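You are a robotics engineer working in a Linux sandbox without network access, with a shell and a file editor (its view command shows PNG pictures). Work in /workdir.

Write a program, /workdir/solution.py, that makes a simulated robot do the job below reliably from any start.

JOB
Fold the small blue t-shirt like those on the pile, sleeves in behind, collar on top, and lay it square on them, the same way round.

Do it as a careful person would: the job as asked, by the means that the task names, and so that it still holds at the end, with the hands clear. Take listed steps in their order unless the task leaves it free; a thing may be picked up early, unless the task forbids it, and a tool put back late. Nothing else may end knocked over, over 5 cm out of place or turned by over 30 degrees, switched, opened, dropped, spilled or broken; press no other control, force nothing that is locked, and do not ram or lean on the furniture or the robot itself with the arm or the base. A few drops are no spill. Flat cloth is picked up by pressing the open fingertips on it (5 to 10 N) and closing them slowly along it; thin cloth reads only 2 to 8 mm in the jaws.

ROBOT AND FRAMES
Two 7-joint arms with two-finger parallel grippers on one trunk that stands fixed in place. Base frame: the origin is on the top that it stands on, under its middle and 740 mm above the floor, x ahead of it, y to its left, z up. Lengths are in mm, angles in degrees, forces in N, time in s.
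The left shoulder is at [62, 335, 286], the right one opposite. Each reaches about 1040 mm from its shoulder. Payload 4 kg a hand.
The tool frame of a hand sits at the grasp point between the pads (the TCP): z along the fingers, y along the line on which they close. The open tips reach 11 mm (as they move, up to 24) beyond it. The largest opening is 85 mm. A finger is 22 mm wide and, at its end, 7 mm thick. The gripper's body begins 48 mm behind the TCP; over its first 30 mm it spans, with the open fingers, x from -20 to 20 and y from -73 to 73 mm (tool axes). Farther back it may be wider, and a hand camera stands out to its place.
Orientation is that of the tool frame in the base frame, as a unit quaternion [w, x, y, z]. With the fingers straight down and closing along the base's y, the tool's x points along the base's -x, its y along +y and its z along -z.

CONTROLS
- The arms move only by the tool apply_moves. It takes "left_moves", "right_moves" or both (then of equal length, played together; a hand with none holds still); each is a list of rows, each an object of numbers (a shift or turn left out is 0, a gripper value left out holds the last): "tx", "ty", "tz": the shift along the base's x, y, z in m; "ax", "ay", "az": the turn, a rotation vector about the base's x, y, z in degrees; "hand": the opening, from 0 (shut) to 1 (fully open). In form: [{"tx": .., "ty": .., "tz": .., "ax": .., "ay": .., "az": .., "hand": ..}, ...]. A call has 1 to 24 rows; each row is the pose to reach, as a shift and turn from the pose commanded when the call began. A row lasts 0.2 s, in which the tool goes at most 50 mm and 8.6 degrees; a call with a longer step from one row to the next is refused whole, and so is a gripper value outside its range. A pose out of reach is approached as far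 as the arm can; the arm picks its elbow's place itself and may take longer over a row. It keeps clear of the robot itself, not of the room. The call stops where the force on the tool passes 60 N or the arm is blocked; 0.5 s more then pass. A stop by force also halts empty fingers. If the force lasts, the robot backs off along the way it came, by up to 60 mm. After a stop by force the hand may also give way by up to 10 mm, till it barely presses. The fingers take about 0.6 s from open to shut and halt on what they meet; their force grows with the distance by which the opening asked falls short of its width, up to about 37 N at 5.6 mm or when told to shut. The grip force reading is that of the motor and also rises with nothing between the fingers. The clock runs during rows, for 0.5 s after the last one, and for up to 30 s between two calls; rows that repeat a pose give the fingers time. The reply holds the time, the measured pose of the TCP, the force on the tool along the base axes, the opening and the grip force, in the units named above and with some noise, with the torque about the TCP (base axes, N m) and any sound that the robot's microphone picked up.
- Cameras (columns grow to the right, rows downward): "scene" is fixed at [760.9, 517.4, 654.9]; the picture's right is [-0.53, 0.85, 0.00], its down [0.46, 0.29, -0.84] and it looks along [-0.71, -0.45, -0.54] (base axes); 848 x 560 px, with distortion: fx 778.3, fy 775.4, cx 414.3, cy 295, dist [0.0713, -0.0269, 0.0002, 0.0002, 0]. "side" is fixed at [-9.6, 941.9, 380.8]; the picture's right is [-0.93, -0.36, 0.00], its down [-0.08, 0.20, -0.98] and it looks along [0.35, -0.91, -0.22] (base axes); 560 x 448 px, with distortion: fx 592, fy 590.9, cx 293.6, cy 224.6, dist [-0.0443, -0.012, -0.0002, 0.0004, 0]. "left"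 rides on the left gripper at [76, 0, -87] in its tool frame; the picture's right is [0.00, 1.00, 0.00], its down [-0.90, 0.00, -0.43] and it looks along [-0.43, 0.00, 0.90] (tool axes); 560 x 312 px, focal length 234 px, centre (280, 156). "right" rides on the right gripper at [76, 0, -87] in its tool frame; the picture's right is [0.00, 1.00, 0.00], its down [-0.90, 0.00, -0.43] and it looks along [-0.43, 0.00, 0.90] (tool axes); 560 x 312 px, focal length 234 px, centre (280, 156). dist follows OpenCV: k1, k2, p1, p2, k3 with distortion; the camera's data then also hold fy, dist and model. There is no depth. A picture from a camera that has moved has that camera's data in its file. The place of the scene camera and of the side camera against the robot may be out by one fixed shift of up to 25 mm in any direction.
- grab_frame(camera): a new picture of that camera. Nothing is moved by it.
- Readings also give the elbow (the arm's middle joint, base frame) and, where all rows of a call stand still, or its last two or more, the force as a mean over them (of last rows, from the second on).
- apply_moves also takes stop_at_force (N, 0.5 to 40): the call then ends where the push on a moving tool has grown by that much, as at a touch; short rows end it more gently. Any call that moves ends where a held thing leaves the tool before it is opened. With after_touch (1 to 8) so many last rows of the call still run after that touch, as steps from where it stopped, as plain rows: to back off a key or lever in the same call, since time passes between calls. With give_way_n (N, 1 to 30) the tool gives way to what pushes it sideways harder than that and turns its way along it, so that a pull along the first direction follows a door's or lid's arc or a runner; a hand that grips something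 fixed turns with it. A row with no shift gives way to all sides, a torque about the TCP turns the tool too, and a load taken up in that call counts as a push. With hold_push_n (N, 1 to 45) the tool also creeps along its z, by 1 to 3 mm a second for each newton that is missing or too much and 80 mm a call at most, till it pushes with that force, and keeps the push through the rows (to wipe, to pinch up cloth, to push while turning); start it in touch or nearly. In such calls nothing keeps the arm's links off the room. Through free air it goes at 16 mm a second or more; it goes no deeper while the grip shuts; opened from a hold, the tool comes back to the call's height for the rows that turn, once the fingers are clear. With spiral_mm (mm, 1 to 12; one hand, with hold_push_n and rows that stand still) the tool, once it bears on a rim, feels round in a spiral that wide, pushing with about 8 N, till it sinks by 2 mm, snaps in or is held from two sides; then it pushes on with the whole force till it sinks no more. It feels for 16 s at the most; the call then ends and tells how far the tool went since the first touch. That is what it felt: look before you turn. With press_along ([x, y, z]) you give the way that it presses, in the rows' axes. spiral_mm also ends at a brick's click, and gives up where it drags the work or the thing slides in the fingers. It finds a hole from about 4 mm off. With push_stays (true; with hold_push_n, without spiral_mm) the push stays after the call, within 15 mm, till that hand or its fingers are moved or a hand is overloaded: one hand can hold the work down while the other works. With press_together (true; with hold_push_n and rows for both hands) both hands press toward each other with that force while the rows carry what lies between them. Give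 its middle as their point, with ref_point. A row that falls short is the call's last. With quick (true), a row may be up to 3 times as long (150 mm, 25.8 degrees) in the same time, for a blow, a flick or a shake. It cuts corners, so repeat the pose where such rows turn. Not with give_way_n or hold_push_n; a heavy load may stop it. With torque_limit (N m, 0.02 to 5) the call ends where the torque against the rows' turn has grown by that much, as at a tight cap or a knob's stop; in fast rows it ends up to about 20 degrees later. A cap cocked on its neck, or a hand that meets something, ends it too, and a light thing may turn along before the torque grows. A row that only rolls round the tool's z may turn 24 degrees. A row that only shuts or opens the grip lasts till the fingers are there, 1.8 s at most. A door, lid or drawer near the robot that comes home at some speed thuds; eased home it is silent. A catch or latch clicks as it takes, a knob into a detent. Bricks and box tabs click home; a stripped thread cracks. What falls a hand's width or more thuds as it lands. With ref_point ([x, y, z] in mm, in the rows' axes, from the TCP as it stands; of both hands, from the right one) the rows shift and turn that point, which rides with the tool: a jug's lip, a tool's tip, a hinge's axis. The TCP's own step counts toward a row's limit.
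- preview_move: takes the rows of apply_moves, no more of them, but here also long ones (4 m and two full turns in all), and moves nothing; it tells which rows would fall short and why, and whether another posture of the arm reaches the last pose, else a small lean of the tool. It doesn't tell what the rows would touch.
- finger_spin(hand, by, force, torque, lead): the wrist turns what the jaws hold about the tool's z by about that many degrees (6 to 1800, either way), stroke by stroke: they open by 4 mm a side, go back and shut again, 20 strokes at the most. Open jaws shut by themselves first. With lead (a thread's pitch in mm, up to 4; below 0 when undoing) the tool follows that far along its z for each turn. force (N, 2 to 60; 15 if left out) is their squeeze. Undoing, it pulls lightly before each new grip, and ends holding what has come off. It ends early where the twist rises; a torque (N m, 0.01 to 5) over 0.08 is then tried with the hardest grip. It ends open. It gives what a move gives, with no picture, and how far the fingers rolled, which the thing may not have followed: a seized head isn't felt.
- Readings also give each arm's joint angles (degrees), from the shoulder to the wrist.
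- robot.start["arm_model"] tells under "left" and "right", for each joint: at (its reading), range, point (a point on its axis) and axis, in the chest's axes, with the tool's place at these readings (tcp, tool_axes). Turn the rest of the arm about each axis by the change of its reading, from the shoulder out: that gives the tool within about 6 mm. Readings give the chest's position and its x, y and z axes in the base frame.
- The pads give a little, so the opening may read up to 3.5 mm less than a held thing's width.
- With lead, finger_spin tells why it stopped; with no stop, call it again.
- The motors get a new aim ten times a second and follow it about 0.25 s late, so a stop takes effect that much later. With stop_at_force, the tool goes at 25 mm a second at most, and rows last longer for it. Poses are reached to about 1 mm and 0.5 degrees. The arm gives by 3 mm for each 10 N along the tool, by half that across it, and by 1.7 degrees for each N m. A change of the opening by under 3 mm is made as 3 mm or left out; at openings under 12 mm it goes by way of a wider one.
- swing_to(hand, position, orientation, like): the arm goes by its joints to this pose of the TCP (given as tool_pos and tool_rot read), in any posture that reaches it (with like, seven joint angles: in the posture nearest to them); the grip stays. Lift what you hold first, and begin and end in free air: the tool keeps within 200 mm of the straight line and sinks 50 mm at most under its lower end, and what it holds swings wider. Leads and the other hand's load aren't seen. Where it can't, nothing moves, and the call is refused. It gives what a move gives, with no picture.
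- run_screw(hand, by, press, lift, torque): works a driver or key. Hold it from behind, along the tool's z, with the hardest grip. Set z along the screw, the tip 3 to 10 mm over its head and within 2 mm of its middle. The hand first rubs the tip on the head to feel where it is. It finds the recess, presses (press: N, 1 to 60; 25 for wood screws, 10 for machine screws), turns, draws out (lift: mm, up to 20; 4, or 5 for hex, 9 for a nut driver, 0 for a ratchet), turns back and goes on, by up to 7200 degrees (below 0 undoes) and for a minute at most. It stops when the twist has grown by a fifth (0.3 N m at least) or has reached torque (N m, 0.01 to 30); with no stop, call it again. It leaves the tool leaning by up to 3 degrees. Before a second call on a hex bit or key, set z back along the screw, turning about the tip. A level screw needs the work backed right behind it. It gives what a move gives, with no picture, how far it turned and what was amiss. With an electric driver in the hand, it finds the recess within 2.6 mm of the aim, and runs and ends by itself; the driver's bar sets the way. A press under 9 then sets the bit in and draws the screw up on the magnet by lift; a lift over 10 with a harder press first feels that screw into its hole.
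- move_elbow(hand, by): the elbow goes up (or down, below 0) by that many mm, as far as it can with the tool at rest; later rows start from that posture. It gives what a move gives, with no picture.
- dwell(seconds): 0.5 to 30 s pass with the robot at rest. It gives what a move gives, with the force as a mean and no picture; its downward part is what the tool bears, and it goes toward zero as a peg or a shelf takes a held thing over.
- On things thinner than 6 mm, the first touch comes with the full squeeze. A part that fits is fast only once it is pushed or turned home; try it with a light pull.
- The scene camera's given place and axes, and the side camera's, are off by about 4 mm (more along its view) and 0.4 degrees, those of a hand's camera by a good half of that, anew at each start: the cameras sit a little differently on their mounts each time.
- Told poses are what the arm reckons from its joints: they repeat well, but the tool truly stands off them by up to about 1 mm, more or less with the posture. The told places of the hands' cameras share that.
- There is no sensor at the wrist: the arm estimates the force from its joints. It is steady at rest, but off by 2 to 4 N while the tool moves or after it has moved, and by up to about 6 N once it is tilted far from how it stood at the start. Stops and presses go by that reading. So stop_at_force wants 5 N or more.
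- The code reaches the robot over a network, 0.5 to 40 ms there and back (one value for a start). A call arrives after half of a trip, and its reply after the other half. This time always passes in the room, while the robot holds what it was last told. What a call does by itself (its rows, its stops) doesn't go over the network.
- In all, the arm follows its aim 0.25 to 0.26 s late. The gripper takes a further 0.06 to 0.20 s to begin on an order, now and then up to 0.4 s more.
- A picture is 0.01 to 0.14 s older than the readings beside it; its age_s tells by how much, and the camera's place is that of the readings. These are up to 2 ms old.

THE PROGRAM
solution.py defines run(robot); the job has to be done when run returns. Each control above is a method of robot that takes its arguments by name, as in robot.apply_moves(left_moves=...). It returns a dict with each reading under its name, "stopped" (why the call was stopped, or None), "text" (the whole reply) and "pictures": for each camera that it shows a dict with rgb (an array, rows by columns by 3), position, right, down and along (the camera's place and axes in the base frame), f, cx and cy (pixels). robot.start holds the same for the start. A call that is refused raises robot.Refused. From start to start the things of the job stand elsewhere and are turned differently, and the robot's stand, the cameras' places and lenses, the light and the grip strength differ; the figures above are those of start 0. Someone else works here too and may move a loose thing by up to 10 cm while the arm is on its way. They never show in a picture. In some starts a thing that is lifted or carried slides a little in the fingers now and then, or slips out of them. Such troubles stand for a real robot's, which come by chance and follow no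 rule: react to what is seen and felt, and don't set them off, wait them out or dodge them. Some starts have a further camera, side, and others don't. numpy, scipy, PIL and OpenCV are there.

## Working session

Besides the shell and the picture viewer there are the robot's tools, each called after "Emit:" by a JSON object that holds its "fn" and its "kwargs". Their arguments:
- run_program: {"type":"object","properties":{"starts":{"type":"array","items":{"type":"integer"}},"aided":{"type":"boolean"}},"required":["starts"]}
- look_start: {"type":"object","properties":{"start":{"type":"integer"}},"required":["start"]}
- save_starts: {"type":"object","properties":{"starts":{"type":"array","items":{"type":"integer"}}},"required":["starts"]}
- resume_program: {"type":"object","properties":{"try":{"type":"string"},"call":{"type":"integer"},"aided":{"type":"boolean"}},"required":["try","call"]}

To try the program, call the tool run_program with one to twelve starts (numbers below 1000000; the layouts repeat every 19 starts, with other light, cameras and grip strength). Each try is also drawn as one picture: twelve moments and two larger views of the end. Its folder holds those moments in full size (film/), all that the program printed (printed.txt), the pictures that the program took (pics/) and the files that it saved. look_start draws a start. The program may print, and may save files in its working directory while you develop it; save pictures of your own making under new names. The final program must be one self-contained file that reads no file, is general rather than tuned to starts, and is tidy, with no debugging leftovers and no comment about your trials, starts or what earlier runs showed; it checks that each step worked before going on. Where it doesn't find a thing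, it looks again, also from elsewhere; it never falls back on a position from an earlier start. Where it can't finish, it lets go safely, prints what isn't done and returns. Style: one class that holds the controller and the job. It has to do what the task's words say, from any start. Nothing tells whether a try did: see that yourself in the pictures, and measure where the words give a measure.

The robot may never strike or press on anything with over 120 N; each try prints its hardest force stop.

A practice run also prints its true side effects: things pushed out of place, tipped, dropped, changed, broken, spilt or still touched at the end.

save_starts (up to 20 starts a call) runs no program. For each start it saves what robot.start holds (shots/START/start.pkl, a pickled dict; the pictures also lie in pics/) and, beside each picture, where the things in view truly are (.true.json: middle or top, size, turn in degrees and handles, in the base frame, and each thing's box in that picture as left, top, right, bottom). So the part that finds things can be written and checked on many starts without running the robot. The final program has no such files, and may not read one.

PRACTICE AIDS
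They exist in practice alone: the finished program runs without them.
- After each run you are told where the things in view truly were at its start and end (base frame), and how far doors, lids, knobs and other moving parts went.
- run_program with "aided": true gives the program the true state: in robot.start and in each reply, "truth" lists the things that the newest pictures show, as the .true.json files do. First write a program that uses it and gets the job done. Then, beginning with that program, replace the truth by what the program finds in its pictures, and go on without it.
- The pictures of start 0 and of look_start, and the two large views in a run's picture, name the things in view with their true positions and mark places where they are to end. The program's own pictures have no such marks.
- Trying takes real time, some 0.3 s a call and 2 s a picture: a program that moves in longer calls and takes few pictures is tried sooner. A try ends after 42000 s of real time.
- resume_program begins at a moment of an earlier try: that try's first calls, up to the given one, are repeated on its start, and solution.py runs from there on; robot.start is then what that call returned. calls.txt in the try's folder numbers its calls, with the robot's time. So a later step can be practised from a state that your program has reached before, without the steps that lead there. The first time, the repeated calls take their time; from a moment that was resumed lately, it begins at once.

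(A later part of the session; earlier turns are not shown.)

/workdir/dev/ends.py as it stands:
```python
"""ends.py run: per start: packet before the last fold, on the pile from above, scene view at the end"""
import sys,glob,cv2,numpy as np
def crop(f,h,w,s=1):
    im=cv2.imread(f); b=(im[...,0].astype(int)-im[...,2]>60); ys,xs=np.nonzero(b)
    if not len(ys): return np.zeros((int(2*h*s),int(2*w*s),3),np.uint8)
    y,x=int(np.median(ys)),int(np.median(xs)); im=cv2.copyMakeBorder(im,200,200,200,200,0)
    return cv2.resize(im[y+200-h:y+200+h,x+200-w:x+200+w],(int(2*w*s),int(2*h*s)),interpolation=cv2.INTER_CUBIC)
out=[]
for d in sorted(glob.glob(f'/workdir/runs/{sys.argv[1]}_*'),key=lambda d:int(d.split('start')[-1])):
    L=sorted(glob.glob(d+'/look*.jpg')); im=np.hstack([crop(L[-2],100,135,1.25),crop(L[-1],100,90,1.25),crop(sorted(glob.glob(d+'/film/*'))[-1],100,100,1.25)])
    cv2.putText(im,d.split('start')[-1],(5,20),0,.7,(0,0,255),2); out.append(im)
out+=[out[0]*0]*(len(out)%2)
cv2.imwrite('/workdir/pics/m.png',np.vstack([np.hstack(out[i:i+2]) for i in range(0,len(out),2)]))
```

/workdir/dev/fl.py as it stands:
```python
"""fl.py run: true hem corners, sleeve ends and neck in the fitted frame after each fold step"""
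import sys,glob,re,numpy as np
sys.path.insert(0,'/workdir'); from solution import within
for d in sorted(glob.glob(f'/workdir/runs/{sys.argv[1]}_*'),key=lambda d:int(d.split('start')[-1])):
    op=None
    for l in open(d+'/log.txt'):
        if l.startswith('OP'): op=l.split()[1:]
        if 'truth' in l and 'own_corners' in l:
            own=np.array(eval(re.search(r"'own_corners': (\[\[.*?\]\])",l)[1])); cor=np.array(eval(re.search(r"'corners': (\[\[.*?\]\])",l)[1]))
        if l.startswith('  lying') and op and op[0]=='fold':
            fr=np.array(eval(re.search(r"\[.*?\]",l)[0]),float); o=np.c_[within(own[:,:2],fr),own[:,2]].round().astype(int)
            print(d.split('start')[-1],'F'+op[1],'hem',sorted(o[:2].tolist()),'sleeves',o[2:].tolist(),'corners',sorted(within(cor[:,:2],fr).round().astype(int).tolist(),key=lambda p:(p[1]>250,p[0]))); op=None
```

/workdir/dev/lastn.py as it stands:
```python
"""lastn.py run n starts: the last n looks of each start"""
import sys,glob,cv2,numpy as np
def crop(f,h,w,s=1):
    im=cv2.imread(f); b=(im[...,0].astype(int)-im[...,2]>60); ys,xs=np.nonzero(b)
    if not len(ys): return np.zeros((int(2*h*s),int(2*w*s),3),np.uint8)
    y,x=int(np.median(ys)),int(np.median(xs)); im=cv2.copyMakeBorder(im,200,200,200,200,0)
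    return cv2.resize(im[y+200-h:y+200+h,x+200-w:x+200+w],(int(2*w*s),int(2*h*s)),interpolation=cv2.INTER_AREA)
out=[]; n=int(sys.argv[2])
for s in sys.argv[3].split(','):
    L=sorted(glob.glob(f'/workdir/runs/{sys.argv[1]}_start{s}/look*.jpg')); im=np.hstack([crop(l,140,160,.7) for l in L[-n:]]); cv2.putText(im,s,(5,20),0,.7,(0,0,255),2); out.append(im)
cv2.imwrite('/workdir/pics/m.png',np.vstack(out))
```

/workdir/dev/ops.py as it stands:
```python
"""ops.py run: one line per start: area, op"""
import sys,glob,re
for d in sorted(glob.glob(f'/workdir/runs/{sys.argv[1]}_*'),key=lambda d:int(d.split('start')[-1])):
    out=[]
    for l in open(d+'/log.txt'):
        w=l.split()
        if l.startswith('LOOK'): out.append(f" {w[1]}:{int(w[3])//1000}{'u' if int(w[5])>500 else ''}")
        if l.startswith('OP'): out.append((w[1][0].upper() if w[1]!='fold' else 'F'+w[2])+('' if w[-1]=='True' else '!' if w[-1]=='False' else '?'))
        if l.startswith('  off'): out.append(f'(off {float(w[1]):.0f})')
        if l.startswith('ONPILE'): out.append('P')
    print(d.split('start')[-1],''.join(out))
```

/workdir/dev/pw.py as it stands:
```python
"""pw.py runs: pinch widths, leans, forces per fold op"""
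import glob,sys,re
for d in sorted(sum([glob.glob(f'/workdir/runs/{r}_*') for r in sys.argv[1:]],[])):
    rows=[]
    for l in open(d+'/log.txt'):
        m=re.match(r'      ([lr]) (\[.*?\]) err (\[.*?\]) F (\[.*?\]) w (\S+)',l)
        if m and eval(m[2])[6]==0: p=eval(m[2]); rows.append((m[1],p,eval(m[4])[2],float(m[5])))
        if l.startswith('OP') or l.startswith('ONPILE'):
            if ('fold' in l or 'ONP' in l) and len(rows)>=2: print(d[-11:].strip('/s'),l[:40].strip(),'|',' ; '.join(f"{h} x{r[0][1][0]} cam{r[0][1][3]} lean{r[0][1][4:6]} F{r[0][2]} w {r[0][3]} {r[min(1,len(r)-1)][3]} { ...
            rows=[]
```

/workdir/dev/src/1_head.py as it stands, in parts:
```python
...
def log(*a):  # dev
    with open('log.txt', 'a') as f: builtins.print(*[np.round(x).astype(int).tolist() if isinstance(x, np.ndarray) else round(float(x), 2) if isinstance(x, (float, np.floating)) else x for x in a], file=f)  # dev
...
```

Emit:
{"fn": "run_program", "kwargs": {"starts": [53,57,58,60,61,62,64,66,67,68,71,74], "aided": true}}

```text
start 53: the program ran to its end; ended at 457 s after 202 calls; force stops 0; side effects: none; picture: runs/033_start53/film.png
truly, at the start (base frame, mm): small blue t-shirt middle [139.0, 140.0, 26.0], its own corners (two of the hem, then the upper outer ends) [[121.0, 146.0, 1.0], [157.0, 90.0, 1.0], [180.0, 54.0, 5.0], [71.0, 211.0, 1.0]], the middle of its top edge [143.0, 25.0, 1.0], 24% lying open; folded old t-shirt middle [164.0, 520.0, 31.0], turned 91.0 degrees; folded old t-shirt middle [164.0, 528.0, 10.0], turned 89.0 degrees
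truly, at the end (base frame, mm): small blue t-shirt middle [262.0, 169.0, 19.0], its own corners (two of the hem, then the upper outer ends) [[165.0, 225.0, 2.0], [246.0, 240.0, 20.0], [308.0, 38.0, 38.0], [296.0, 152.0, 1.0]], the middle of its top edge [279.0, 49.0, 2.0], 36% lying open
The fold did not come out neatly: beginning again.
Not done: the shirt does not come to lie smooth.

start 57: the program ran to its end; ended at 665 s after 325 calls; force stops 0; side effects: none; picture: runs/033_start57/film.png
truly, at the start (base frame, mm): small blue t-shirt middle [222.0, 213.0, 26.0], its own corners (two of the hem, then the upper outer ends) [[206.0, 223.0, 1.0], [229.0, 160.0, 1.0], [244.0, 121.0, 5.0], [170.0, 297.0, 1.0]], the middle of its top edge [202.0, 100.0, 1.0], 24% lying open; folded old t-shirt middle [164.0, 520.0, 31.0], turned 91.0 degrees; folded old t-shirt middle [165.0, 528.0, 10.0], turned 89.0 degrees
truly, at the end (base frame, mm): small blue t-shirt middle [179.0, 524.0, 54.0], its own corners (two of the hem, then the upper outer ends) [[84.0, 481.0, 45.0], [217.0, 609.0, 68.0], [101.0, 532.0, 43.0], [73.0, 435.0, 43.0]], the middle of its top edge [54.0, 528.0, 43.0], 32% lying open
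The fold did not come out neatly: beginning again.
Not done: the shirt does not come to lie smooth.

start 58: the program ran to its end; ended at 533 s after 249 calls; force stops 0; side effects: none; picture: runs/033_start58/film.png
truly, at the start (base frame, mm): small blue t-shirt middle [170.0, 176.0, 26.0], its own corners (two of the hem, then the upper outer ends) [[151.0, 180.0, 1.0], [193.0, 128.0, 1.0], [220.0, 95.0, 5.0], [94.0, 239.0, 1.0]], the middle of its top edge [186.0, 62.0, 1.0], 24% lying open; folded old t-shirt middle [164.0, 520.0, 31.0], turned 91.0 degrees; folded old t-shirt middle [165.0, 528.0, 10.0], turned 89.0 degrees
truly, at the end (base frame, mm): small blue t-shirt middle [187.0, 519.0, 57.0], its own corners (two of the hem, then the upper outer ends) [[216.0, 485.0, 69.0], [214.0, 575.0, 56.0], [136.0, 496.0, 42.0], [107.0, 529.0, 60.0]], the middle of its top edge [55.0, 505.0, 44.0], 29% lying open

start 60: the program ran to its end; ended at 531 s after 234 calls; force stops 0; side effects: none; picture: runs/033_start60/film.png
truly, at the start (base frame, mm): small blue t-shirt middle [250.0, 113.0, 26.0], its own corners (two of the hem, then the upper outer ends) [[234.0, 124.0, 1.0], [253.0, 60.0, 1.0], [266.0, 20.0, 5.0], [204.0, 201.0, 1.0]], the middle of its top edge [222.0, 2.0, 1.0], 24% lying open; folded old t-shirt middle [164.0, 520.0, 31.0], turned 91.0 degrees; folded old t-shirt middle [165.0, 528.0, 10.0], turned 89.0 degrees
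truly, at the end (base frame, mm): small blue t-shirt middle [185.0, 515.0, 55.0], its own corners (two of the hem, then the upper outer ends) [[108.0, 507.0, 46.0], [215.0, 605.0, 63.0], [101.0, 566.0, 43.0], [124.0, 520.0, 43.0]], the middle of its top edge [59.0, 469.0, 44.0], 33% lying open
The fold did not come out neatly: beginning again.
Not done: the shirt does not come to lie smooth.

start 61: the program ran to its end; ended at 707 s after 330 calls; force stops 0; side effects: none; picture: runs/033_start61/film.png
truly, at the start (base frame, mm): small blue t-shirt middle [261.0, 206.0, 26.0], its own corners (two of the hem, then the upper outer ends) [[242.0, 210.0, 1.0], [283.0, 158.0, 1.0], [310.0, 125.0, 5.0], [185.0, 270.0, 1.0]], the middle of its top edge [277.0, 92.0, 1.0], 23% lying open; folded old t-shirt middle [164.0, 520.0, 31.0], turned 91.0 degrees; folded old t-shirt middle [164.0, 528.0, 10.0], turned 89.0 degrees
truly, at the end (base frame, mm): small blue t-shirt middle [181.0, 540.0, 49.0], its own corners (two of the hem, then the upper outer ends) [[230.0, 488.0, 70.0], [128.0, 565.0, 43.0], [156.0, 643.0, 1.0], [114.0, 454.0, 42.0]], the middle of its top edge [39.0, 550.0, 37.0], 39% lying open
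The fold did not come out neatly: beginning again.
Not done: the shirt does not come to lie smooth.

start 62: the program ran to its end; ended at 526 s after 228 calls; force stops 0; side effects: none; picture: runs/033_start62/film.png
truly, at the start (base frame, mm): small blue t-shirt middle [124.0, -164.0, 26.0], its own corners (two of the hem, then the upper outer ends) [[139.0, -176.0, 1.0], [122.0, -111.0, 1.0], [110.0, -70.0, 5.0], [168.0, -253.0, 1.0]], the middle of its top edge [154.0, -54.0, 1.0], 24% lying open; folded old t-shirt middle [136.0, -520.0, 31.0], turned -89.0 degrees; folded old t-shirt middle [135.0, -528.0, 10.0], turned -91.0 degrees
truly, at the end (base frame, mm): small blue t-shirt middle [120.0, -523.0, 56.0], its own corners (two of the hem, then the upper outer ends) [[177.0, -538.0, 44.0], [99.0, -595.0, 60.0], [179.0, -541.0, 53.0], [194.0, -537.0, 45.0]], the middle of its top edge [251.0, -518.0, 44.0], 30% lying open

start 64: the program ran to its end; ended at 639 s after 274 calls; force stops 0; side effects: none; picture: runs/033_start64/film.png
truly, at the start (base frame, mm): small blue t-shirt middle [202.0, 132.0, 26.0], its own corners (two of the hem, then the upper outer ends) [[185.0, 140.0, 1.0], [212.0, 79.0, 1.0], [230.0, 41.0, 5.0], [144.0, 212.0, 1.0]], the middle of its top edge [189.0, 18.0, 1.0], 24% lying open; folded old t-shirt middle [214.0, 520.0, 31.0], turned 91.0 degrees; folded old t-shirt middle [215.0, 528.0, 10.0], turned 89.0 degrees
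truly, at the end (base frame, mm): small blue t-shirt middle [242.0, 514.0, 57.0], its own corners (two of the hem, then the upper outer ends) [[304.0, 455.0, 56.0], [269.0, 565.0, 64.0], [176.0, 556.0, 65.0], [149.0, 510.0, 43.0]], the middle of its top edge [115.0, 514.0, 43.0], 29% lying open

start 66: the program ran to its end; ended at 557 s after 270 calls; force stops 0; side effects: none; picture: runs/033_start66/film.png
truly, at the start (base frame, mm): small blue t-shirt middle [234.0, 135.0, 26.0], its own corners (two of the hem, then the upper outer ends) [[217.0, 145.0, 1.0], [241.0, 82.0, 1.0], [256.0, 43.0, 5.0], [181.0, 219.0, 1.0]], the middle of its top edge [215.0, 22.0, 1.0], 24% lying open; folded old t-shirt middle [164.0, 520.0, 31.0], turned 91.0 degrees; folded old t-shirt middle [165.0, 528.0, 10.0], turned 89.0 degrees
truly, at the end (base frame, mm): small blue t-shirt middle [197.0, 504.0, 54.0], its own corners (two of the hem, then the upper outer ends) [[128.0, 440.0, 48.0], [180.0, 590.0, 55.0], [122.0, 545.0, 60.0], [137.0, 485.0, 43.0]], the middle of its top edge [79.0, 499.0, 43.0], 31% lying open
The fold did not come out neatly: beginning again.
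Not done: the shirt does not come to lie smooth.

start 67: the program ran to its end; ended at 572 s after 270 calls; force stops 0; side effects: none; picture: runs/033_start67/film.png
truly, at the start (base frame, mm): small blue t-shirt middle [206.0, 120.0, 26.0], its own corners (two of the hem, then the upper outer ends) [[190.0, 130.0, 1.0], [211.0, 67.0, 1.0], [225.0, 27.0, 5.0], [157.0, 206.0, 1.0]], the middle of its top edge [183.0, 8.0, 1.0], 23% lying open; folded old t-shirt middle [164.0, 520.0, 31.0], turned 91.0 degrees; folded old t-shirt middle [165.0, 528.0, 10.0], turned 89.0 degrees
truly, at the end (base frame, mm): small blue t-shirt middle [181.0, 524.0, 56.0], its own corners (two of the hem, then the upper outer ends) [[94.0, 485.0, 48.0], [198.0, 596.0, 78.0], [102.0, 574.0, 57.0], [112.0, 523.0, 48.0]], the middle of its top edge [63.0, 508.0, 43.0], 29% lying open
The fold did not come out neatly: beginning again.
Not done: the shirt does not come to lie smooth.

start 68: the program ran to its end; ended at 726 s after 331 calls; force stops 0; side effects: none; picture: runs/033_start68/film.png
truly, at the start (base frame, mm): small blue t-shirt middle [184.0, 102.0, 26.0], its own corners (two of the hem, then the upper outer ends) [[165.0, 103.0, 1.0], [215.0, 58.0, 1.0], [247.0, 31.0, 5.0], [99.0, 152.0, 1.0]], the middle of its top edge [219.0, -7.0, 1.0], 24% lying open; folded old t-shirt middle [164.0, 520.0, 31.0], turned 91.0 degrees; folded old t-shirt middle [165.0, 528.0, 10.0], turned 89.0 degrees
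truly, at the end (base frame, mm): small blue t-shirt middle [260.0, 149.0, 13.0], its own corners (two of the hem, then the upper outer ends) [[253.0, -79.0, 8.0], [253.0, -27.0, 1.0], [283.0, 249.0, 1.0], [267.0, 167.0, 1.0]], the middle of its top edge [245.0, 362.0, 2.0], 48% lying open
The fold did not come out neatly: beginning again.
Not done: the shirt does not come to lie smooth.

start 71: the program ran to its end; ended at 435 s after 207 calls; force stops 0; side effects: none; picture: runs/033_start71/film.png
truly, at the start (base frame, mm): small blue t-shirt middle [144.0, -153.0, 26.0], its own corners (two of the hem, then the upper outer ends) [[159.0, -165.0, 1.0], [142.0, -100.0, 1.0], [130.0, -60.0, 5.0], [188.0, -242.0, 1.0]], the middle of its top edge [174.0, -42.0, 1.0], 24% lying open; folded old t-shirt middle [136.0, -520.0, 31.0], turned -89.0 degrees; folded old t-shirt middle [135.0, -528.0, 10.0], turned -91.0 degrees
truly, at the end (base frame, mm): small blue t-shirt middle [120.0, -522.0, 57.0], its own corners (two of the hem, then the upper outer ends) [[196.0, -458.0, 52.0], [102.0, -603.0, 52.0], [175.0, -548.0, 69.0], [183.0, -535.0, 43.0]], the middle of its top edge [244.0, -496.0, 43.0], 29% lying open

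start 74: the program ran to its end; ended at 430 s after 194 calls; force stops 0; side effects: none; picture: runs/033_start74/film.png
truly, at the start (base frame, mm): small blue t-shirt middle [254.0, 179.0, 26.0], its own corners (two of the hem, then the upper outer ends) [[236.0, 185.0, 1.0], [273.0, 129.0, 1.0], [296.0, 94.0, 5.0], [184.0, 249.0, 1.0]], the middle of its top edge [260.0, 64.0, 1.0], 24% lying open; folded old t-shirt middle [164.0, 520.0, 31.0], turned 91.0 degrees; folded old t-shirt middle [164.0, 528.0, 10.0], turned 89.0 degrees
truly, at the end (base frame, mm): small blue t-shirt middle [182.0, 514.0, 59.0], its own corners (two of the hem, then the upper outer ends) [[214.0, 466.0, 73.0], [221.0, 568.0, 58.0], [103.0, 541.0, 43.0], [141.0, 498.0, 43.0]], the middle of its top edge [40.0, 493.0, 33.0], 29% lying open
```

```bash
cd /workdir/dev; sed -i "s/if l.startswith('  off'): out.append.*/pass/" ops.py; python3 ops.py 033; cat > onp.py <<'E'
import sys,glob,re
for d in sorted(glob.glob(f'/workdir/runs/{sys.argv[1]}_*'),key=lambda d:int(d.split('start')[-1])):
    top=''; print('==',d.split('start')[-1])
    for l in open(d+'/log.txt'):
        l=l.rstrip().replace(', ',',')
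        if 'top_z' in l: top=re.search(r"'top_z': (\d+)",l)[1]
        if l.startswith('ONPILE'): print('  ',l[7:],'top',top)
        if l.startswith(('OP push','RESULT','BACK')): print(l)
E
python3 onp.py 033 | uniq; python3 pw.py 033 | grep "fold 3"; python3 fl.py 033 | sed 's/, /,/g' | grep F2 | cut -c1-60; python3 lastn.py 033 7 53,57,58,60,61,62,64,66,67,68,71,74
```

```text
53  1:35T 2:61E 3:127H 4:124uS 5:135uF0 6:97uF1 7:68uF2 8:47uF3 9:44uP 10:50uT 11:34T 12:52
57  1:36T 2:68E! 3:70E 4:84H 5:103uT 6:74uE 7:78uE 8:119E 9:110uS 10:128uH 11:132uF0 12:105uF1 13:71uF2 14:49uF3 15:45uP 16:46uPP? 17:45uPP? 18:45uPP? 19:45uPP? 20:45uPP 21:62uT! 22:62uT! 23:62u
58  1:36T 2:53E 3:61T 4:49T 5:69E 6:78H 7:97H 8:124uH 9:134uF0 10:100uF1 11:66uF2 12:47uF3 13:41uP 14:42uPP? 15:42uPP? 16:42uPP? 17:42uPP? 18:42uPP
60  1:35T 2:53E 3:102uS 4:107uE 5:117uH 6:136uF0 7:101uF1 8:69uF2 9:51uF3 10:44uP 11:45uPP? 12:45uPP? 13:45uPP? 14:45uPP? 15:45uPP 16:62uT! 17:62uT! 18:62u
61  1:36T 2:56E 3:110E 4:113uT 5:67T 6:52E 7:48T 8:59E 9:99uE 10:117uE 11:106uE 12:125uH 13:136uF0 14:104uF1 15:72uF2 16:53uF3 17:54uP 18:62uT! 19:62uT! 20:62u
62  1:36T 2:47T 3:51E 4:108H 5:103uE 6:109uS 7:122uH 8:136uF0 9:100uF1 10:69uF2 11:49uF3 12:43uP 13:43uPP? 14:42uPP? 15:42uPP
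64  1:36T 2:55E 3:83E 4:102E 5:112H 6:125uH 7:101uE 8:121uH 9:122uH 10:128uS 11:136uF0 12:105uF1 13:72uF2 14:52uF3 15:41uP 16:42uPP? 17:41uPP? 18:41uPP
66  1:34T 2:59T 3:59E 4:93H 5:109uE 6:124uH 7:134uF0 8:101uF1 9:71uF2 10:52uF3 11:45uP 12:46uPP? 13:46uPP? 14:45uPP?P? 15:45uPP? 16:45uPP 17:59uT! 18:59uT! 19:59u
67  1:35T 2:55T 3:58uE 4:53T 5:43E 6:70uE 7:95uS 8:134uF0 9:96uF1 10:70uF2 11:51uF3 12:44uP 13:45uPP? 14:43uPP? 15:42uPP? 16:42uPP? 17:41uPP 18:54uT! 19:54uT! 20:54u
68  1:35T 2:51E 3:64T 4:48E 5:37T 6:53uE 7:70uE 8:54T 9:60E 10:120uE 11:125uS 12:129uH 13:128uS 14:126uH 15:122uS 16:131uH 17:132uF0 18:96u 19:97uE 20:106uE 21:106uE 22:106uE 23:103uT 24:72u
71  1:37T 2:55T 3:62E 4:123H 5:117uS 6:134uF0 7:100uF1 8:68uF2 9:48uF3 10:42uP 11:42uPP? 12:42uPP? 13:42uPP? 14:42uPP? 15:42uPP
74  1:35T 2:54E 3:102uE 4:108uE 5:104uE 6:109uS 7:123uH 8:135uF0 9:96uF1 10:67uF2 11:49uF3 12:39uP 13:40uPP
== 53
RESULT fast 0
   [13,4] 2.19 size [47,-4] beyond [53,1,-6,-5] misfit [-17,35] motif [-9,-39] thick 47 top 87
== 57
RESULT fast 0
   [8,6] -5.2 size [51,6] beyond [20,3,31,3] misfit [-14,39] motif [-2,-35] thick 36 top 95
   [6,2] -4.52 size [51,10] beyond [19,3,32,7] misfit [-17,37] motif [-5,-29] thick 30 top 91
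OP push [0] [134,377,55,12,-29,-6,0]
   [7,2] -4.11 size [45,11] beyond [20,4,25,7] misfit [-18,31] motif [-5,-28] thick 30 top 91
OP push [0] [121,383,55,22,-28,-11,0]
   [7,2] -4.49 size [45,10] beyond [20,3,25,7] misfit [-17,31] motif [-5,-29] thick 31 top 91
OP push [0] [120,383,55,22,-28,-11,0]
   [6,2] -4.27 size [44,10] beyond [20,3,24,7] misfit [-18,31] motif [-5,-29] thick 30 top 91
OP push [0] [119,384,55,22,-28,-11,0]
   [6,2] -4.19 size [43,11] beyond [20,4,24,7] misfit [-18,30] motif [-5,-29] thick 33 top 91
== 58
RESULT fast 0
   [-1,3] -0.13 size [16,7] beyond [3,3,13,4] misfit [-11,11] motif [-4,-39] thick 61 top 99
   [-2,1] 0.6 size [14,11] beyond [3,5,11,6] misfit [-15,9] motif [-5,-35] thick 50 top 92
OP push [0] [121,392,52,21,-28,-11,0]
   [-1,1] 0.02 size [16,10] beyond [3,5,13,6] misfit [-15,12] motif [-6,-35] thick 51 top 91
OP push [0] [114,390,52,21,-28,-11,0]
   [-1,1] 0.17 size [16,11] beyond [3,5,13,6] misfit [-15,11] motif [-6,-35] thick 52 top 91
OP push [0] [116,390,52,21,-28,-11,0]
   [-1,1] -0.08 size [16,11] beyond [3,5,13,6] misfit [-15,12] motif [-6,-34] thick 51 top 91
OP push [0] [115,390,52,21,-28,-11,0]
   [-1,1] -0.03 size [16,11] beyond [3,5,13,6] misfit [-15,11] motif [-6,-35] thick 52 top 91
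== 60
RESULT fast 1
   [-5,-2] -0.37 size [43,4] beyond [18,-1,25,5] misfit [-8,23] motif [-8,-36] thick 35 top 91
   [-9,-3] 1.18 size [41,8] beyond [16,1,25,8] misfit [-9,27] motif [-10,-34] thick 28 top 88
OP push [0] [134,379,61,1,-30,-1,0]
   [-6,-3] -1.03 size [41,8] beyond [16,1,25,8] misfit [-11,22] motif [-12,-34] thick 30 top 88
OP push [0] [131,378,61,11,-29,-6,0]
   [-8,-3] 0.88 size [39,8] beyond [16,1,23,8] misfit [-11,25] motif [-11,-33] thick 30 top 88
OP push [0] [117,379,61,21,-28,-11,0]
   [-7,-3] 0.35 size [37,8] beyond [16,1,21,8] misfit [-11,25] motif [-11,-34] thick 28 top 88
OP push [0] [121,382,61,21,-28,-11,0]
   [-8,-3] 0.84 size [38,8] beyond [16,1,21,8] misfit [-10,26] motif [-11,-33] thick 29 top 88
== 61
RESULT fast 0
   [-1,3] 1.65 size [84,15] beyond [61,14,23,2] misfit [-6,59] motif [10,-30] thick 42 top 81
== 62
RESULT fast 1
   [1,6] -1.66 size [22,6] beyond [13,7,9,-1] misfit [-10,12] motif [-9,-37] thick 36 top 87
   [0,6] -1.32 size [22,7] beyond [13,8,9,-1] misfit [-12,12] motif [-10,-34] thick 34 top 87
OP push [1] [197,-643,52,-178,0,0,0]
   [-2,6] -0.02 size [11,8] beyond [1,8,10,-1] misfit [-11,9] motif [-9,-34] thick 33 top 87
OP push [1] [192,-395,55,2,-18,-1,0]
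   [-3,6] -0.15 size [9,8] beyond [1,8,9,0] misfit [-12,7] motif [-9,-34] thick 35 top 87
== 64
RESULT fast 1
   [-6,-2] -0.97 size [13,4] beyond [0,1,13,3] misfit [-12,9] motif [8,-30] thick 39 top 91
   [-7,-5] -2.07 size [13,8] beyond [0,1,13,7] misfit [-10,12] motif [6,-26] thick 29 top 85
OP push [0] [165,391,57,1,-24,-1,0]
   [-6,-5] -1.98 size [12,8] beyond [0,1,12,7] misfit [-10,9] motif [5,-26] thick 33 top 85
OP push [0] [130,390,58,11,-29,-6,0]
   [-5,-6] -2.74 size [7,8] beyond [0,1,8,8] misfit [-10,8] motif [5,-25] thick 32 top 85
== 66
RESULT fast 0
   [-5,4] 0.3 size [30,2] beyond [14,6,15,-4] misfit [-8,20] motif [0,-35] thick 41 top 81
   [-8,5] -0.4 size [32,4] beyond [14,7,18,-3] misfit [-9,21] motif [2,-33] thick 27 top 74
OP push [0] [143,387,43,21,-25,-10,0]
   [14,0] -1.28 size [28,6] beyond [36,3,-9,3] misfit [-9,21] motif [2,-34] thick 30 top 77
OP push [0] [106,669,38,1,0,0,0]
   [-15,-12] 6.9 size [30,15] beyond [-3,-6,33,21] misfit [-9,15] motif [2,-35] thick 28 top 76
OP push [1] [118,375,42,-19,-23,8,0]
OP push [0] [142,374,43,1,-30,-1,0]
   [17,-21] 1.93 size [23,7] beyond [31,-18,-7,25] misfit [-9,14] motif [2,-35] thick 35 top 78
OP push [0] [170,665,38,1,0,0,0]
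   [-18,-22] 1.35 size [21,7] beyond [-6,-19,27,25] misfit [-9,13] motif [2,-35] thick 29 top 77
== 67
RESULT fast 1
   [3,-1] 2.81 size [38,-3] beyond [23,-3,15,0] misfit [-10,16] motif [1,-37] thick 32 top 89
   [1,-3] 3.21 size [42,4] beyond [25,-1,17,5] misfit [-10,18] motif [-1,-34] thick 28 top 83
OP push [0] [196,659,45,2,0,0,0]
   [-3,-3] 1.22 size [27,6] beyond [8,-1,19,7] misfit [-11,14] motif [0,-34] thick 25 top 93
OP push [0] [134,388,50,2,-30,-1,0]
   [-1,-3] 0.17 size [24,6] beyond [8,-2,16,7] misfit [-11,15] motif [-2,-33] thick 28 top 93
OP push [0] [132,389,50,12,-29,-6,0]
   [0,-3] -0.53 size [23,5] beyond [8,-2,15,7] misfit [-11,15] motif [-3,-33] thick 29 top 93
OP push [0] [135,392,50,2,-30,-1,0]
   [1,-4] -0.56 size [20,4] beyond [8,-4,12,7] misfit [-11,14] motif [-3,-33] thick 30 top 93
== 68
RESULT fast 1
== 71
RESULT fast 0
   [-2,6] 2.64 size [15,10] beyond [2,10,13,0] misfit [-12,10] motif [-12,-36] thick 32 top 88
   [-2,6] 2.85 size [15,15] beyond [3,11,12,4] misfit [-13,13] motif [-14,-35] thick 34 top 84
OP push [1] [199,-390,60,-8,-15,2,0]
   [-2,5] 2.59 size [15,15] beyond [2,11,13,4] misfit [-13,13] motif [-14,-35] thick 33 top 84
OP push [1] [197,-389,60,-18,-14,5,0]
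   [-2,5] 2.72 size [15,15] beyond [2,11,13,4] misfit [-13,13] motif [-14,-35] thick 33 top 84
OP push [1] [195,-391,60,2,-18,-1,0]
   [-2,5] 2.8 size [15,14] beyond [2,10,13,4] misfit [-13,12] motif [-13,-35] thick 32 top 84
OP push [1] [193,-391,60,2,-18,-1,0]
   [-2,6] 2.8 size [16,14] beyond [3,11,13,4] misfit [-13,13] motif [-13,-35] thick 32 top 84
== 74
RESULT fast 1
   [-3,7] -0.63 size [2,4] beyond [1,9,1,-5] misfit [-14,9] motif [-6,-38] thick 63 top 104
   [-4,5] -0.96 size [5,9] beyond [3,11,2,-1] misfit [-15,11] motif [-3,-33] thick 49 top 95
033_start53 OP fold 3 True | l x363 cam-2 lean[-12, 0] F9 w 5.2 3.5 3.5 ; r x233 cam-10 lean[9, -1] F9 w 3.5 3.5 3.2
033_start57 OP fold 3 True | l x353 cam-4 lean[-12, 1] F13 w 10.0 10.0 8.8 ; r x218 cam0 lean[9, 0] F16 w 5.2 4.4 2.8
033_start58 OP fold 3 True | l x339 cam-1 lean[-15, 0] F5 w 6.5 6.0 4.7 ; r x207 cam3 lean[6, 0] F10 w 4.4 3.9 3.6
033_start60 OP fold 3 True | l x363 cam-2 lean[-12, 0] F9 w 8.4 7.2 6.4 ; r x226 cam2 lean[9, 0] F18 w 6.7 6.1 4.9
033_start61 OP fold 3 True | l x365 cam-1 lean[-12, 0] F6 w 4.0 3.6 3.6 ; r x226 cam3 lean[6, 0] F10 w 6.0 4.8 3.6
033_start62 OP fold 3 True | l x217 cam1 lean[9, 0] F14 w 4.4 4.4 3.7 ; r x353 cam-3 lean[-12, 1] F10 w 7.5 7.1 6.1
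033_start64 OP fold 3 True | l x350 cam12 lean[-12, -2] F5 w 8.2 7.4 7.0 ; r x212 cam16 lean[3, 1] F17 w 8.2 6.6 4.3
033_start66 OP fold 3 True | l x358 cam1 lean[-12, 0] F4 w 5.2 4.0 3.6 ; r x217 cam5 lean[6, 1] F17 w 8.0 7.2 6.0
033_start67 OP fold 3 True | l x362 cam0 lean[-12, 0] F13 w 6.5 5.9 4.9 ; r x229 cam-4 lean[9, -1] F12 w 10.5 6.8 3.5
033_start71 OP fold 3 True | l x194 cam14 lean[9, 2] F12 w 7.6 6.7 5.3 ; r x329 cam10 lean[-12, -2] F8 w 9.5 8.4 6.7
033_start74 OP fold 3 True | l x354 cam-6 lean[-12, 1] F0 w 6.8 6.8 4.7 ; r x219 cam-2 lean[9, 0] F10 w 6.5 6.1 4.0
53 F2 hem [[-21,214,8],[74,244,3]] sleeves [[-11,331,18],[-6
57 F2 hem [[-49,258,2],[81,241,8]] sleeves [[61,323,22],[47,
58 F2 hem [[-27,235,2],[42,244,2]] sleeves [[29,340,1],[37,3
60 F2 hem [[-59,270,4],[64,249,4]] sleeves [[20,292,23],[2,3
61 F2 hem [[-20,222,6],[73,182,2]] sleeves [[25,321,22],[5,3
62 F2 hem [[-41,268,2],[55,260,4]] sleeves [[54,323,21],[4,3
64 F2 hem [[-62,222,3],[37,246,1]] sleeves [[60,315,20],[30,
66 F2 hem [[-95,272,13],[57,253,5]] sleeves [[45,329,21],[23
67 F2 hem [[-52,265,5],[98,262,9]] sleeves [[56,317,23],[22,
71 F2 hem [[-45,254,1],[68,255,2]] sleeves [[50,311,27],[24,
74 F2 hem [[-29,235,2],[38,240,2]] sleeves [[-36,325,20],[-3
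```

View /workdir/pics/m.png

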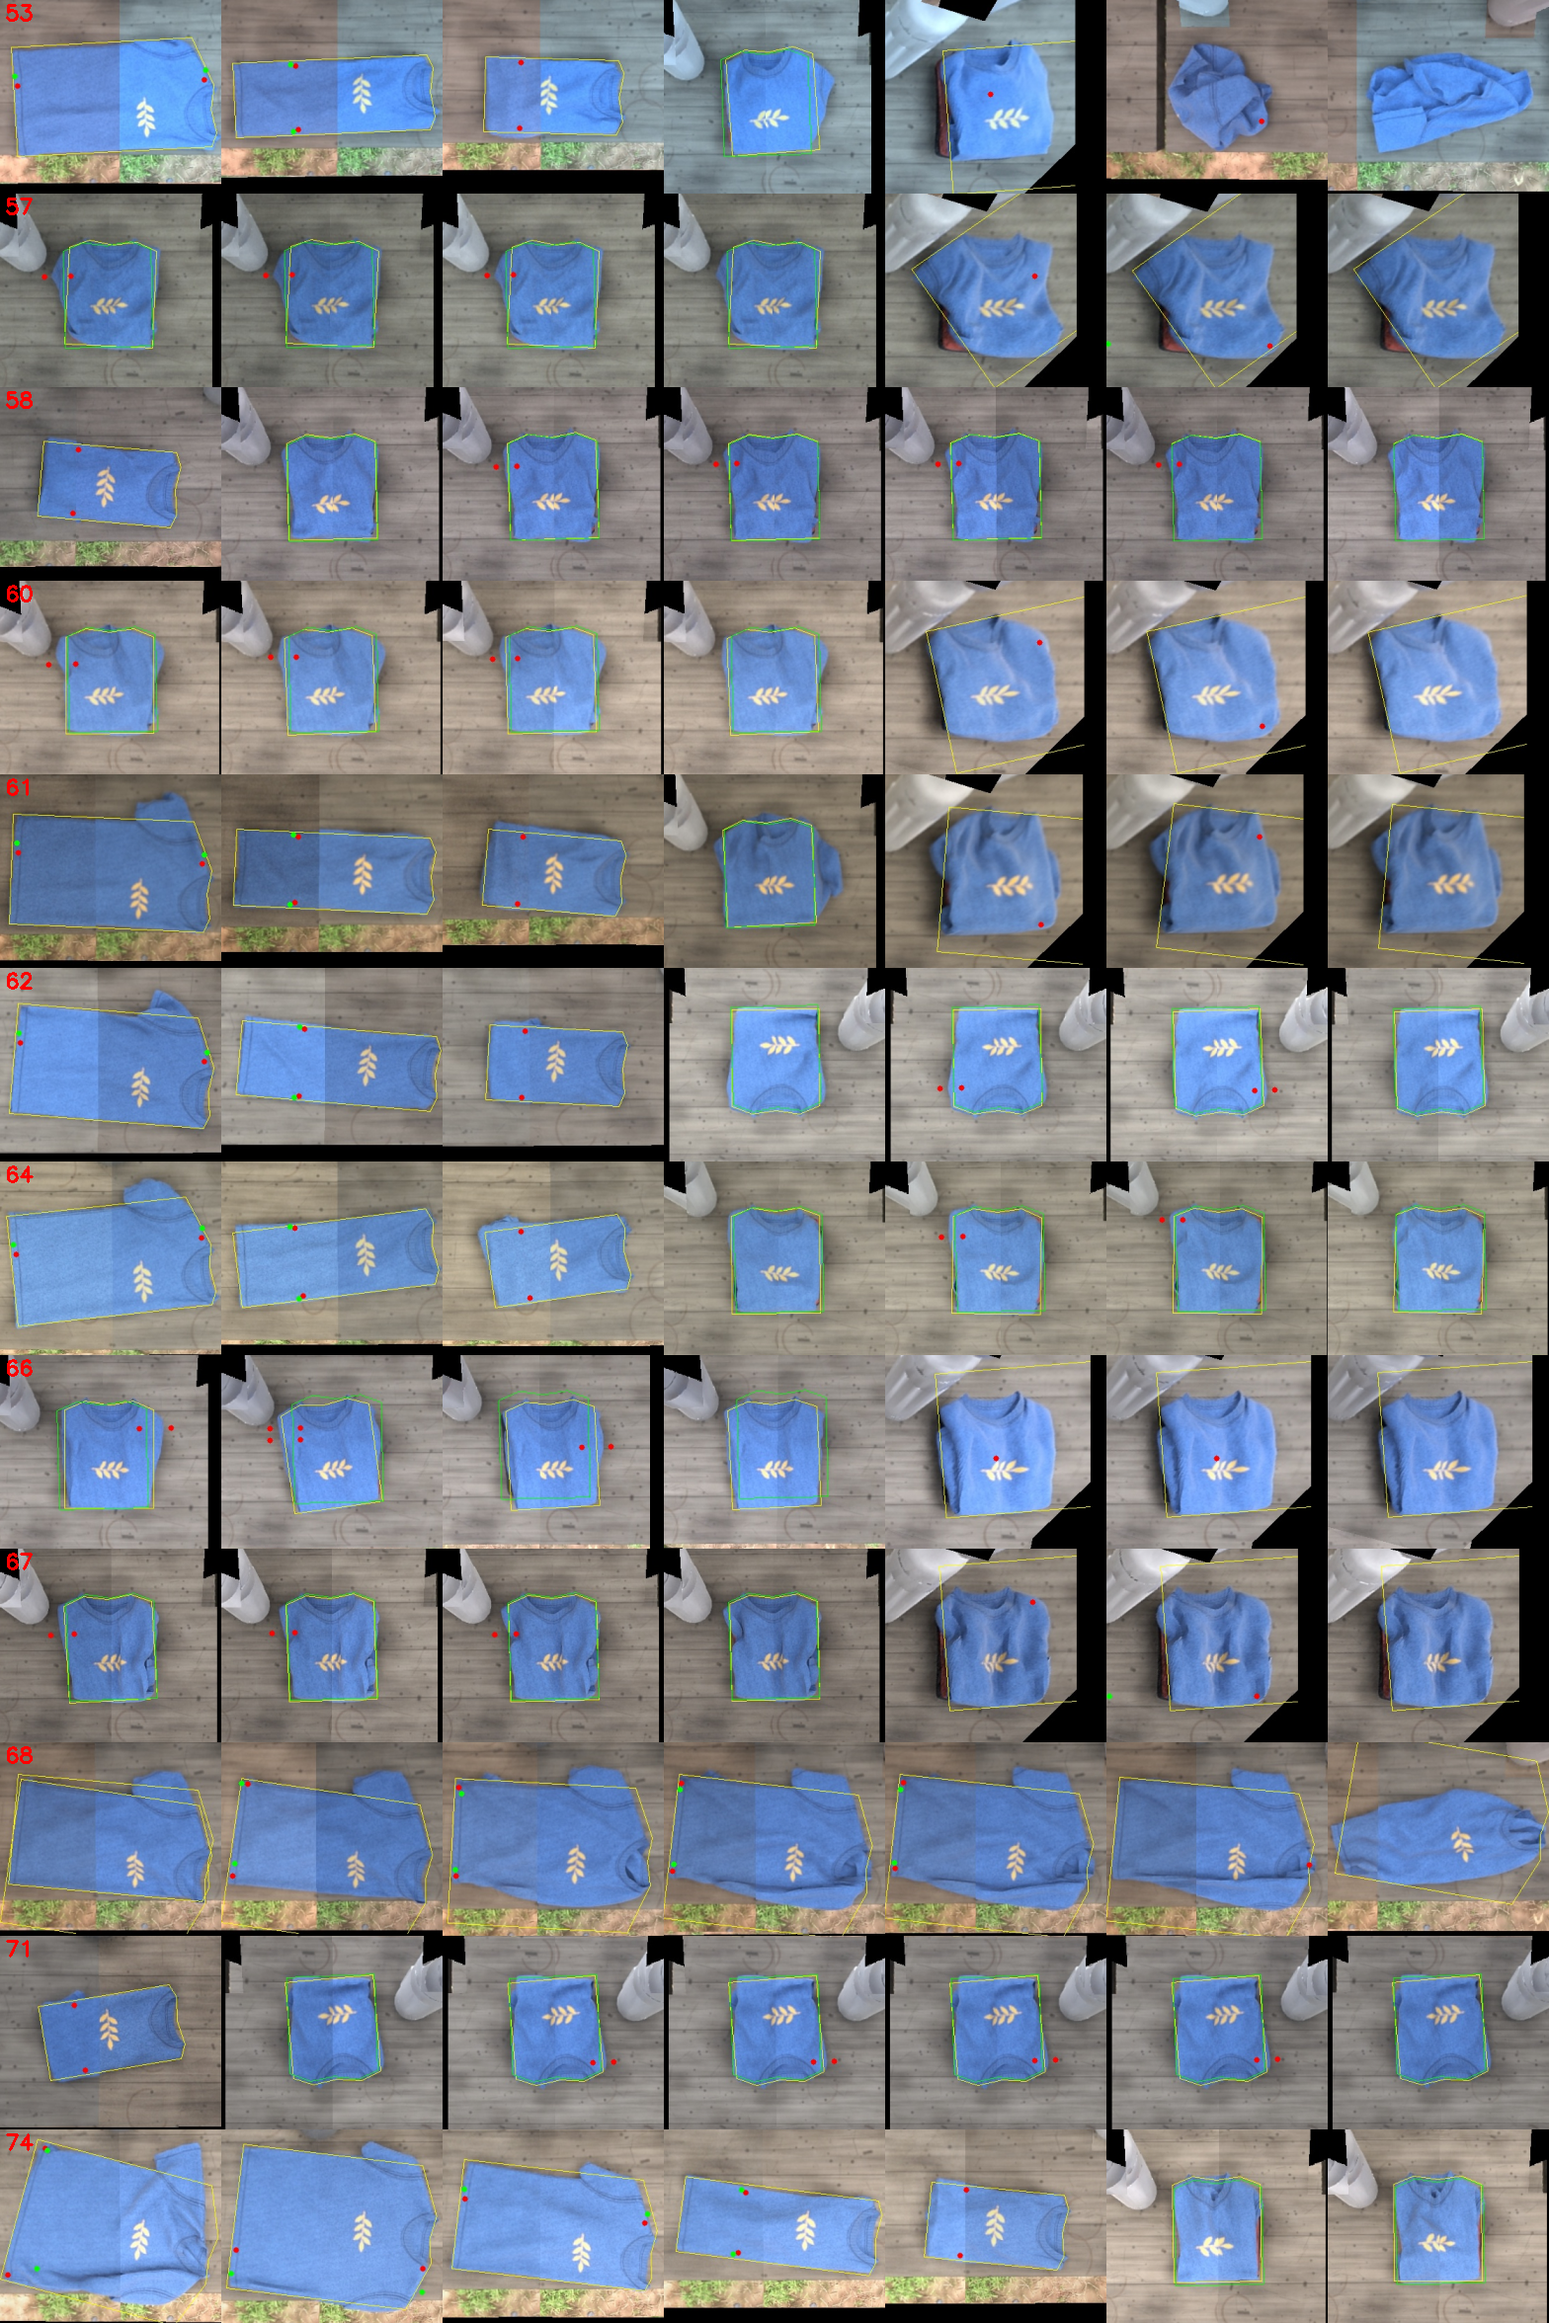

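```bash
cd /workdir; grep -A12 "^OP fold 0" runs/033_start68/log.txt | grep -E "lying" | cut -c1-300; grep -B40 "^OP fold 0" runs/033_start68/log.txt | grep lying | cut -c1-300; grep -A30 "^LOOK 17" runs/033_start66/log.txt | grep -E "carry|hover"; grep -A32 "^LOOK 10" runs/033_start53/log.txt | cut -c1-130 | grep -v "^      r"; grep -h "^PILE" runs/033*/log.txt | awk '{printf "%s ", $5}'; grep -h -E "stopped|blocked|  !" runs/033*/log.txt | cut -c1-150 | sed 's/[0-9.]\+/N/g' | sort | uniq -c | sort -rn | head; cd dev; sed -i 's/crop(L\[-2\],100,135,1.25),crop(L\[-1\]/crop(L[n-1],100,135,1.25),crop(L[n],100,90,1.25),crop(L[n+1 if n+1<len(L) else n]/; s/L=sorted(glob.glob(d+.\/look\*.jpg.)); /L=sorted(glob.glob(d+"\/look*.jpg")); T=open(d+"\/log.txt").read(); n=min(T[:T.rfind("OP fold 3 True")].count("LOOK "),len(L)-1); /' ends.py; python3 ends.py 033
```

```text
  lying [280, -182, 85] wrong 1.08 1.26 motif [26, -8] [-13, -5, -3, -2, -1, 0, 1, 3, -1, 0, -1, 0, -1, 0, 0, -1, 1, -1, -3, -5, 3, -12, -14, 0, -12, -14, -14, -19, -18, -17, -17, -14, -13, -9]
  lying [289, -185, 82] wrong 5.83 6.18 motif [1, -5] [-2, 1, -1, -1, -2, -2, -2, -4, -30, -62, -85, -87, -89, -90, -92, -94, -95, -56, -29, -1, -8, -10, -1, -5, -6, 1, 1, 0, -2, -1, -2, -2]
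  lying [231, -180, 84] wrong 0.5 0.93 motif [13, -6] [1, 0, 1, -1, -1, -1, -3, -2, -1, -3, -4, -5, -1, 0, 1, 3, 4, 0, -1, -8, -8, -4, -5, -5, -5, 1, 0, 0, -1, 0, 0, 1]
  carry [[186.0, 544.0]] plans [(0.1, [0]), (0.1, [0]), (0.6, [0]), (0.6, [0])] took 0.85
   hover wrong 316
LOOK 10 area 50100 motif 1900 clock 385.2
   truth ["{'name': 'small blue t-shirt', 'centre': [176.0, 546.0, 56.0], 'corners': [[96.0, 672.0, 9.0], [83.0, 428.0, 51.0], [28
  lying [197, 473, 94] wrong 10.31 12.24 motif [1, -150] 
  carry [[136.0, 566.0]] plans [(0.1, [0]), (0.6, [0]), (0.9, [0]), (1.4, [0]), (3.4, [0]), (3.8, [0])] took 1.43
   gaps 21.64 13.72 119.95
  [395.9] rows swing real 4201 
      l [136, 566, 157, 92, 0, 0, 85] err [0, 0, 0, 0] F [1, 1, -1] w 85.3 q [-74, 3, -2, 131, 0, 47, -20] el [61, 351, 706]
  [400.9] rows swing real 4214 
      l [136, 566, 157, 92, 0, 0, 85] err [0, 0, 0, 0] F [1, 0, -1] w 85.3 q [-74, 3, -2, 131, 0, 47, -20] el [61, 351, 706]
  [402.1] rows 1 real 4218 
      l [136, 566, 157, 92, 0, 0, 60] err [0, 0, 0, 0] F [1, 1, -1] w 60.3 q [-74, 3, -2, 131, 0, 47, -20] el [61, 351, 706]
   hover wrong 11
  [404.3] rows 5 real 4315 
      l [106, 565, 47, 92, 0, 0, 0] err [1, 0, 3, 0] F [4, -1, 8] w 7.2 q [-81, 20, -2, 142, 1, 18, -13] el [77, 471, 682]
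  [405.0] rows 1 real 4358 
      l [136, 566, 87, 92, 0, 0, 0] err [0, 0, 0, 0] F [-1, 1, 0] w 6.4 q [-73, 13, -1, 138, 0, 29, -20] el [82, 423, 696]
  [408.6] rows 14 real 4524 
      l [262, 286, 512, 92, 9, -5, 0] err [0, -1, 0, 0] F [0, 0, -1] w 6.4 q [-62, -23, -28, 77, -21, 117, -67] el [-23, 188, 673]
  [410.3] rows 6 real 4578 
      l [260, 27, 362, 92, 1, -1, 0] err [-1, 0, 0, 0] F [1, 0, -1] w 6.4 q [-68, -38, -72, 85, -37, 104, -103] el [-47, 91, 616]
  [412.9] rows 10 real 4668 
      l [260, -340, 11, 77, 5, -5, 0] err [0, -1, 4, 0] F [0, 3, 5] w 6.4 q [-86, -77, -108, 49, -68, 79, -124] el [21, -80, 375]
  [414.5] rows 5 real 4723 
      l [295, -348, 136, 77, 5, -10, 40] err [0, 1, 0, 0] F [0, 0, 0] w 40.3 q [-90, -68, -105, 45, -67, 85, -123] el [50, -62, 43
35 34 37 35 35 32 39 41 33 33 37 37 36 38 29 23 28 30 32 42 42 33 34       2      ! right hand out of reach, approached as far as the arm can: row N (row N: the arm would meet the robot's body; short by N mm and N degrees)
      2      ! left hand out of reach, approached as far as the arm can: row N (row N: the arm would meet the robot's body; short by N mm and N degrees)
      1      ! right hand out of reach, approached as far as the arm can: row N (row N: the arm would meet the robot's body; short by N mm and N degrees
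      1      ! right hand out of reach, approached as far as the arm can: row N (row N: joint N at its end (N is at the shoulder); short by N mm and N d
      1      ! left hand out of reach, approached as far as the arm can: row N (row N: the arm would meet the other arm; short by N mm and N degrees)
```

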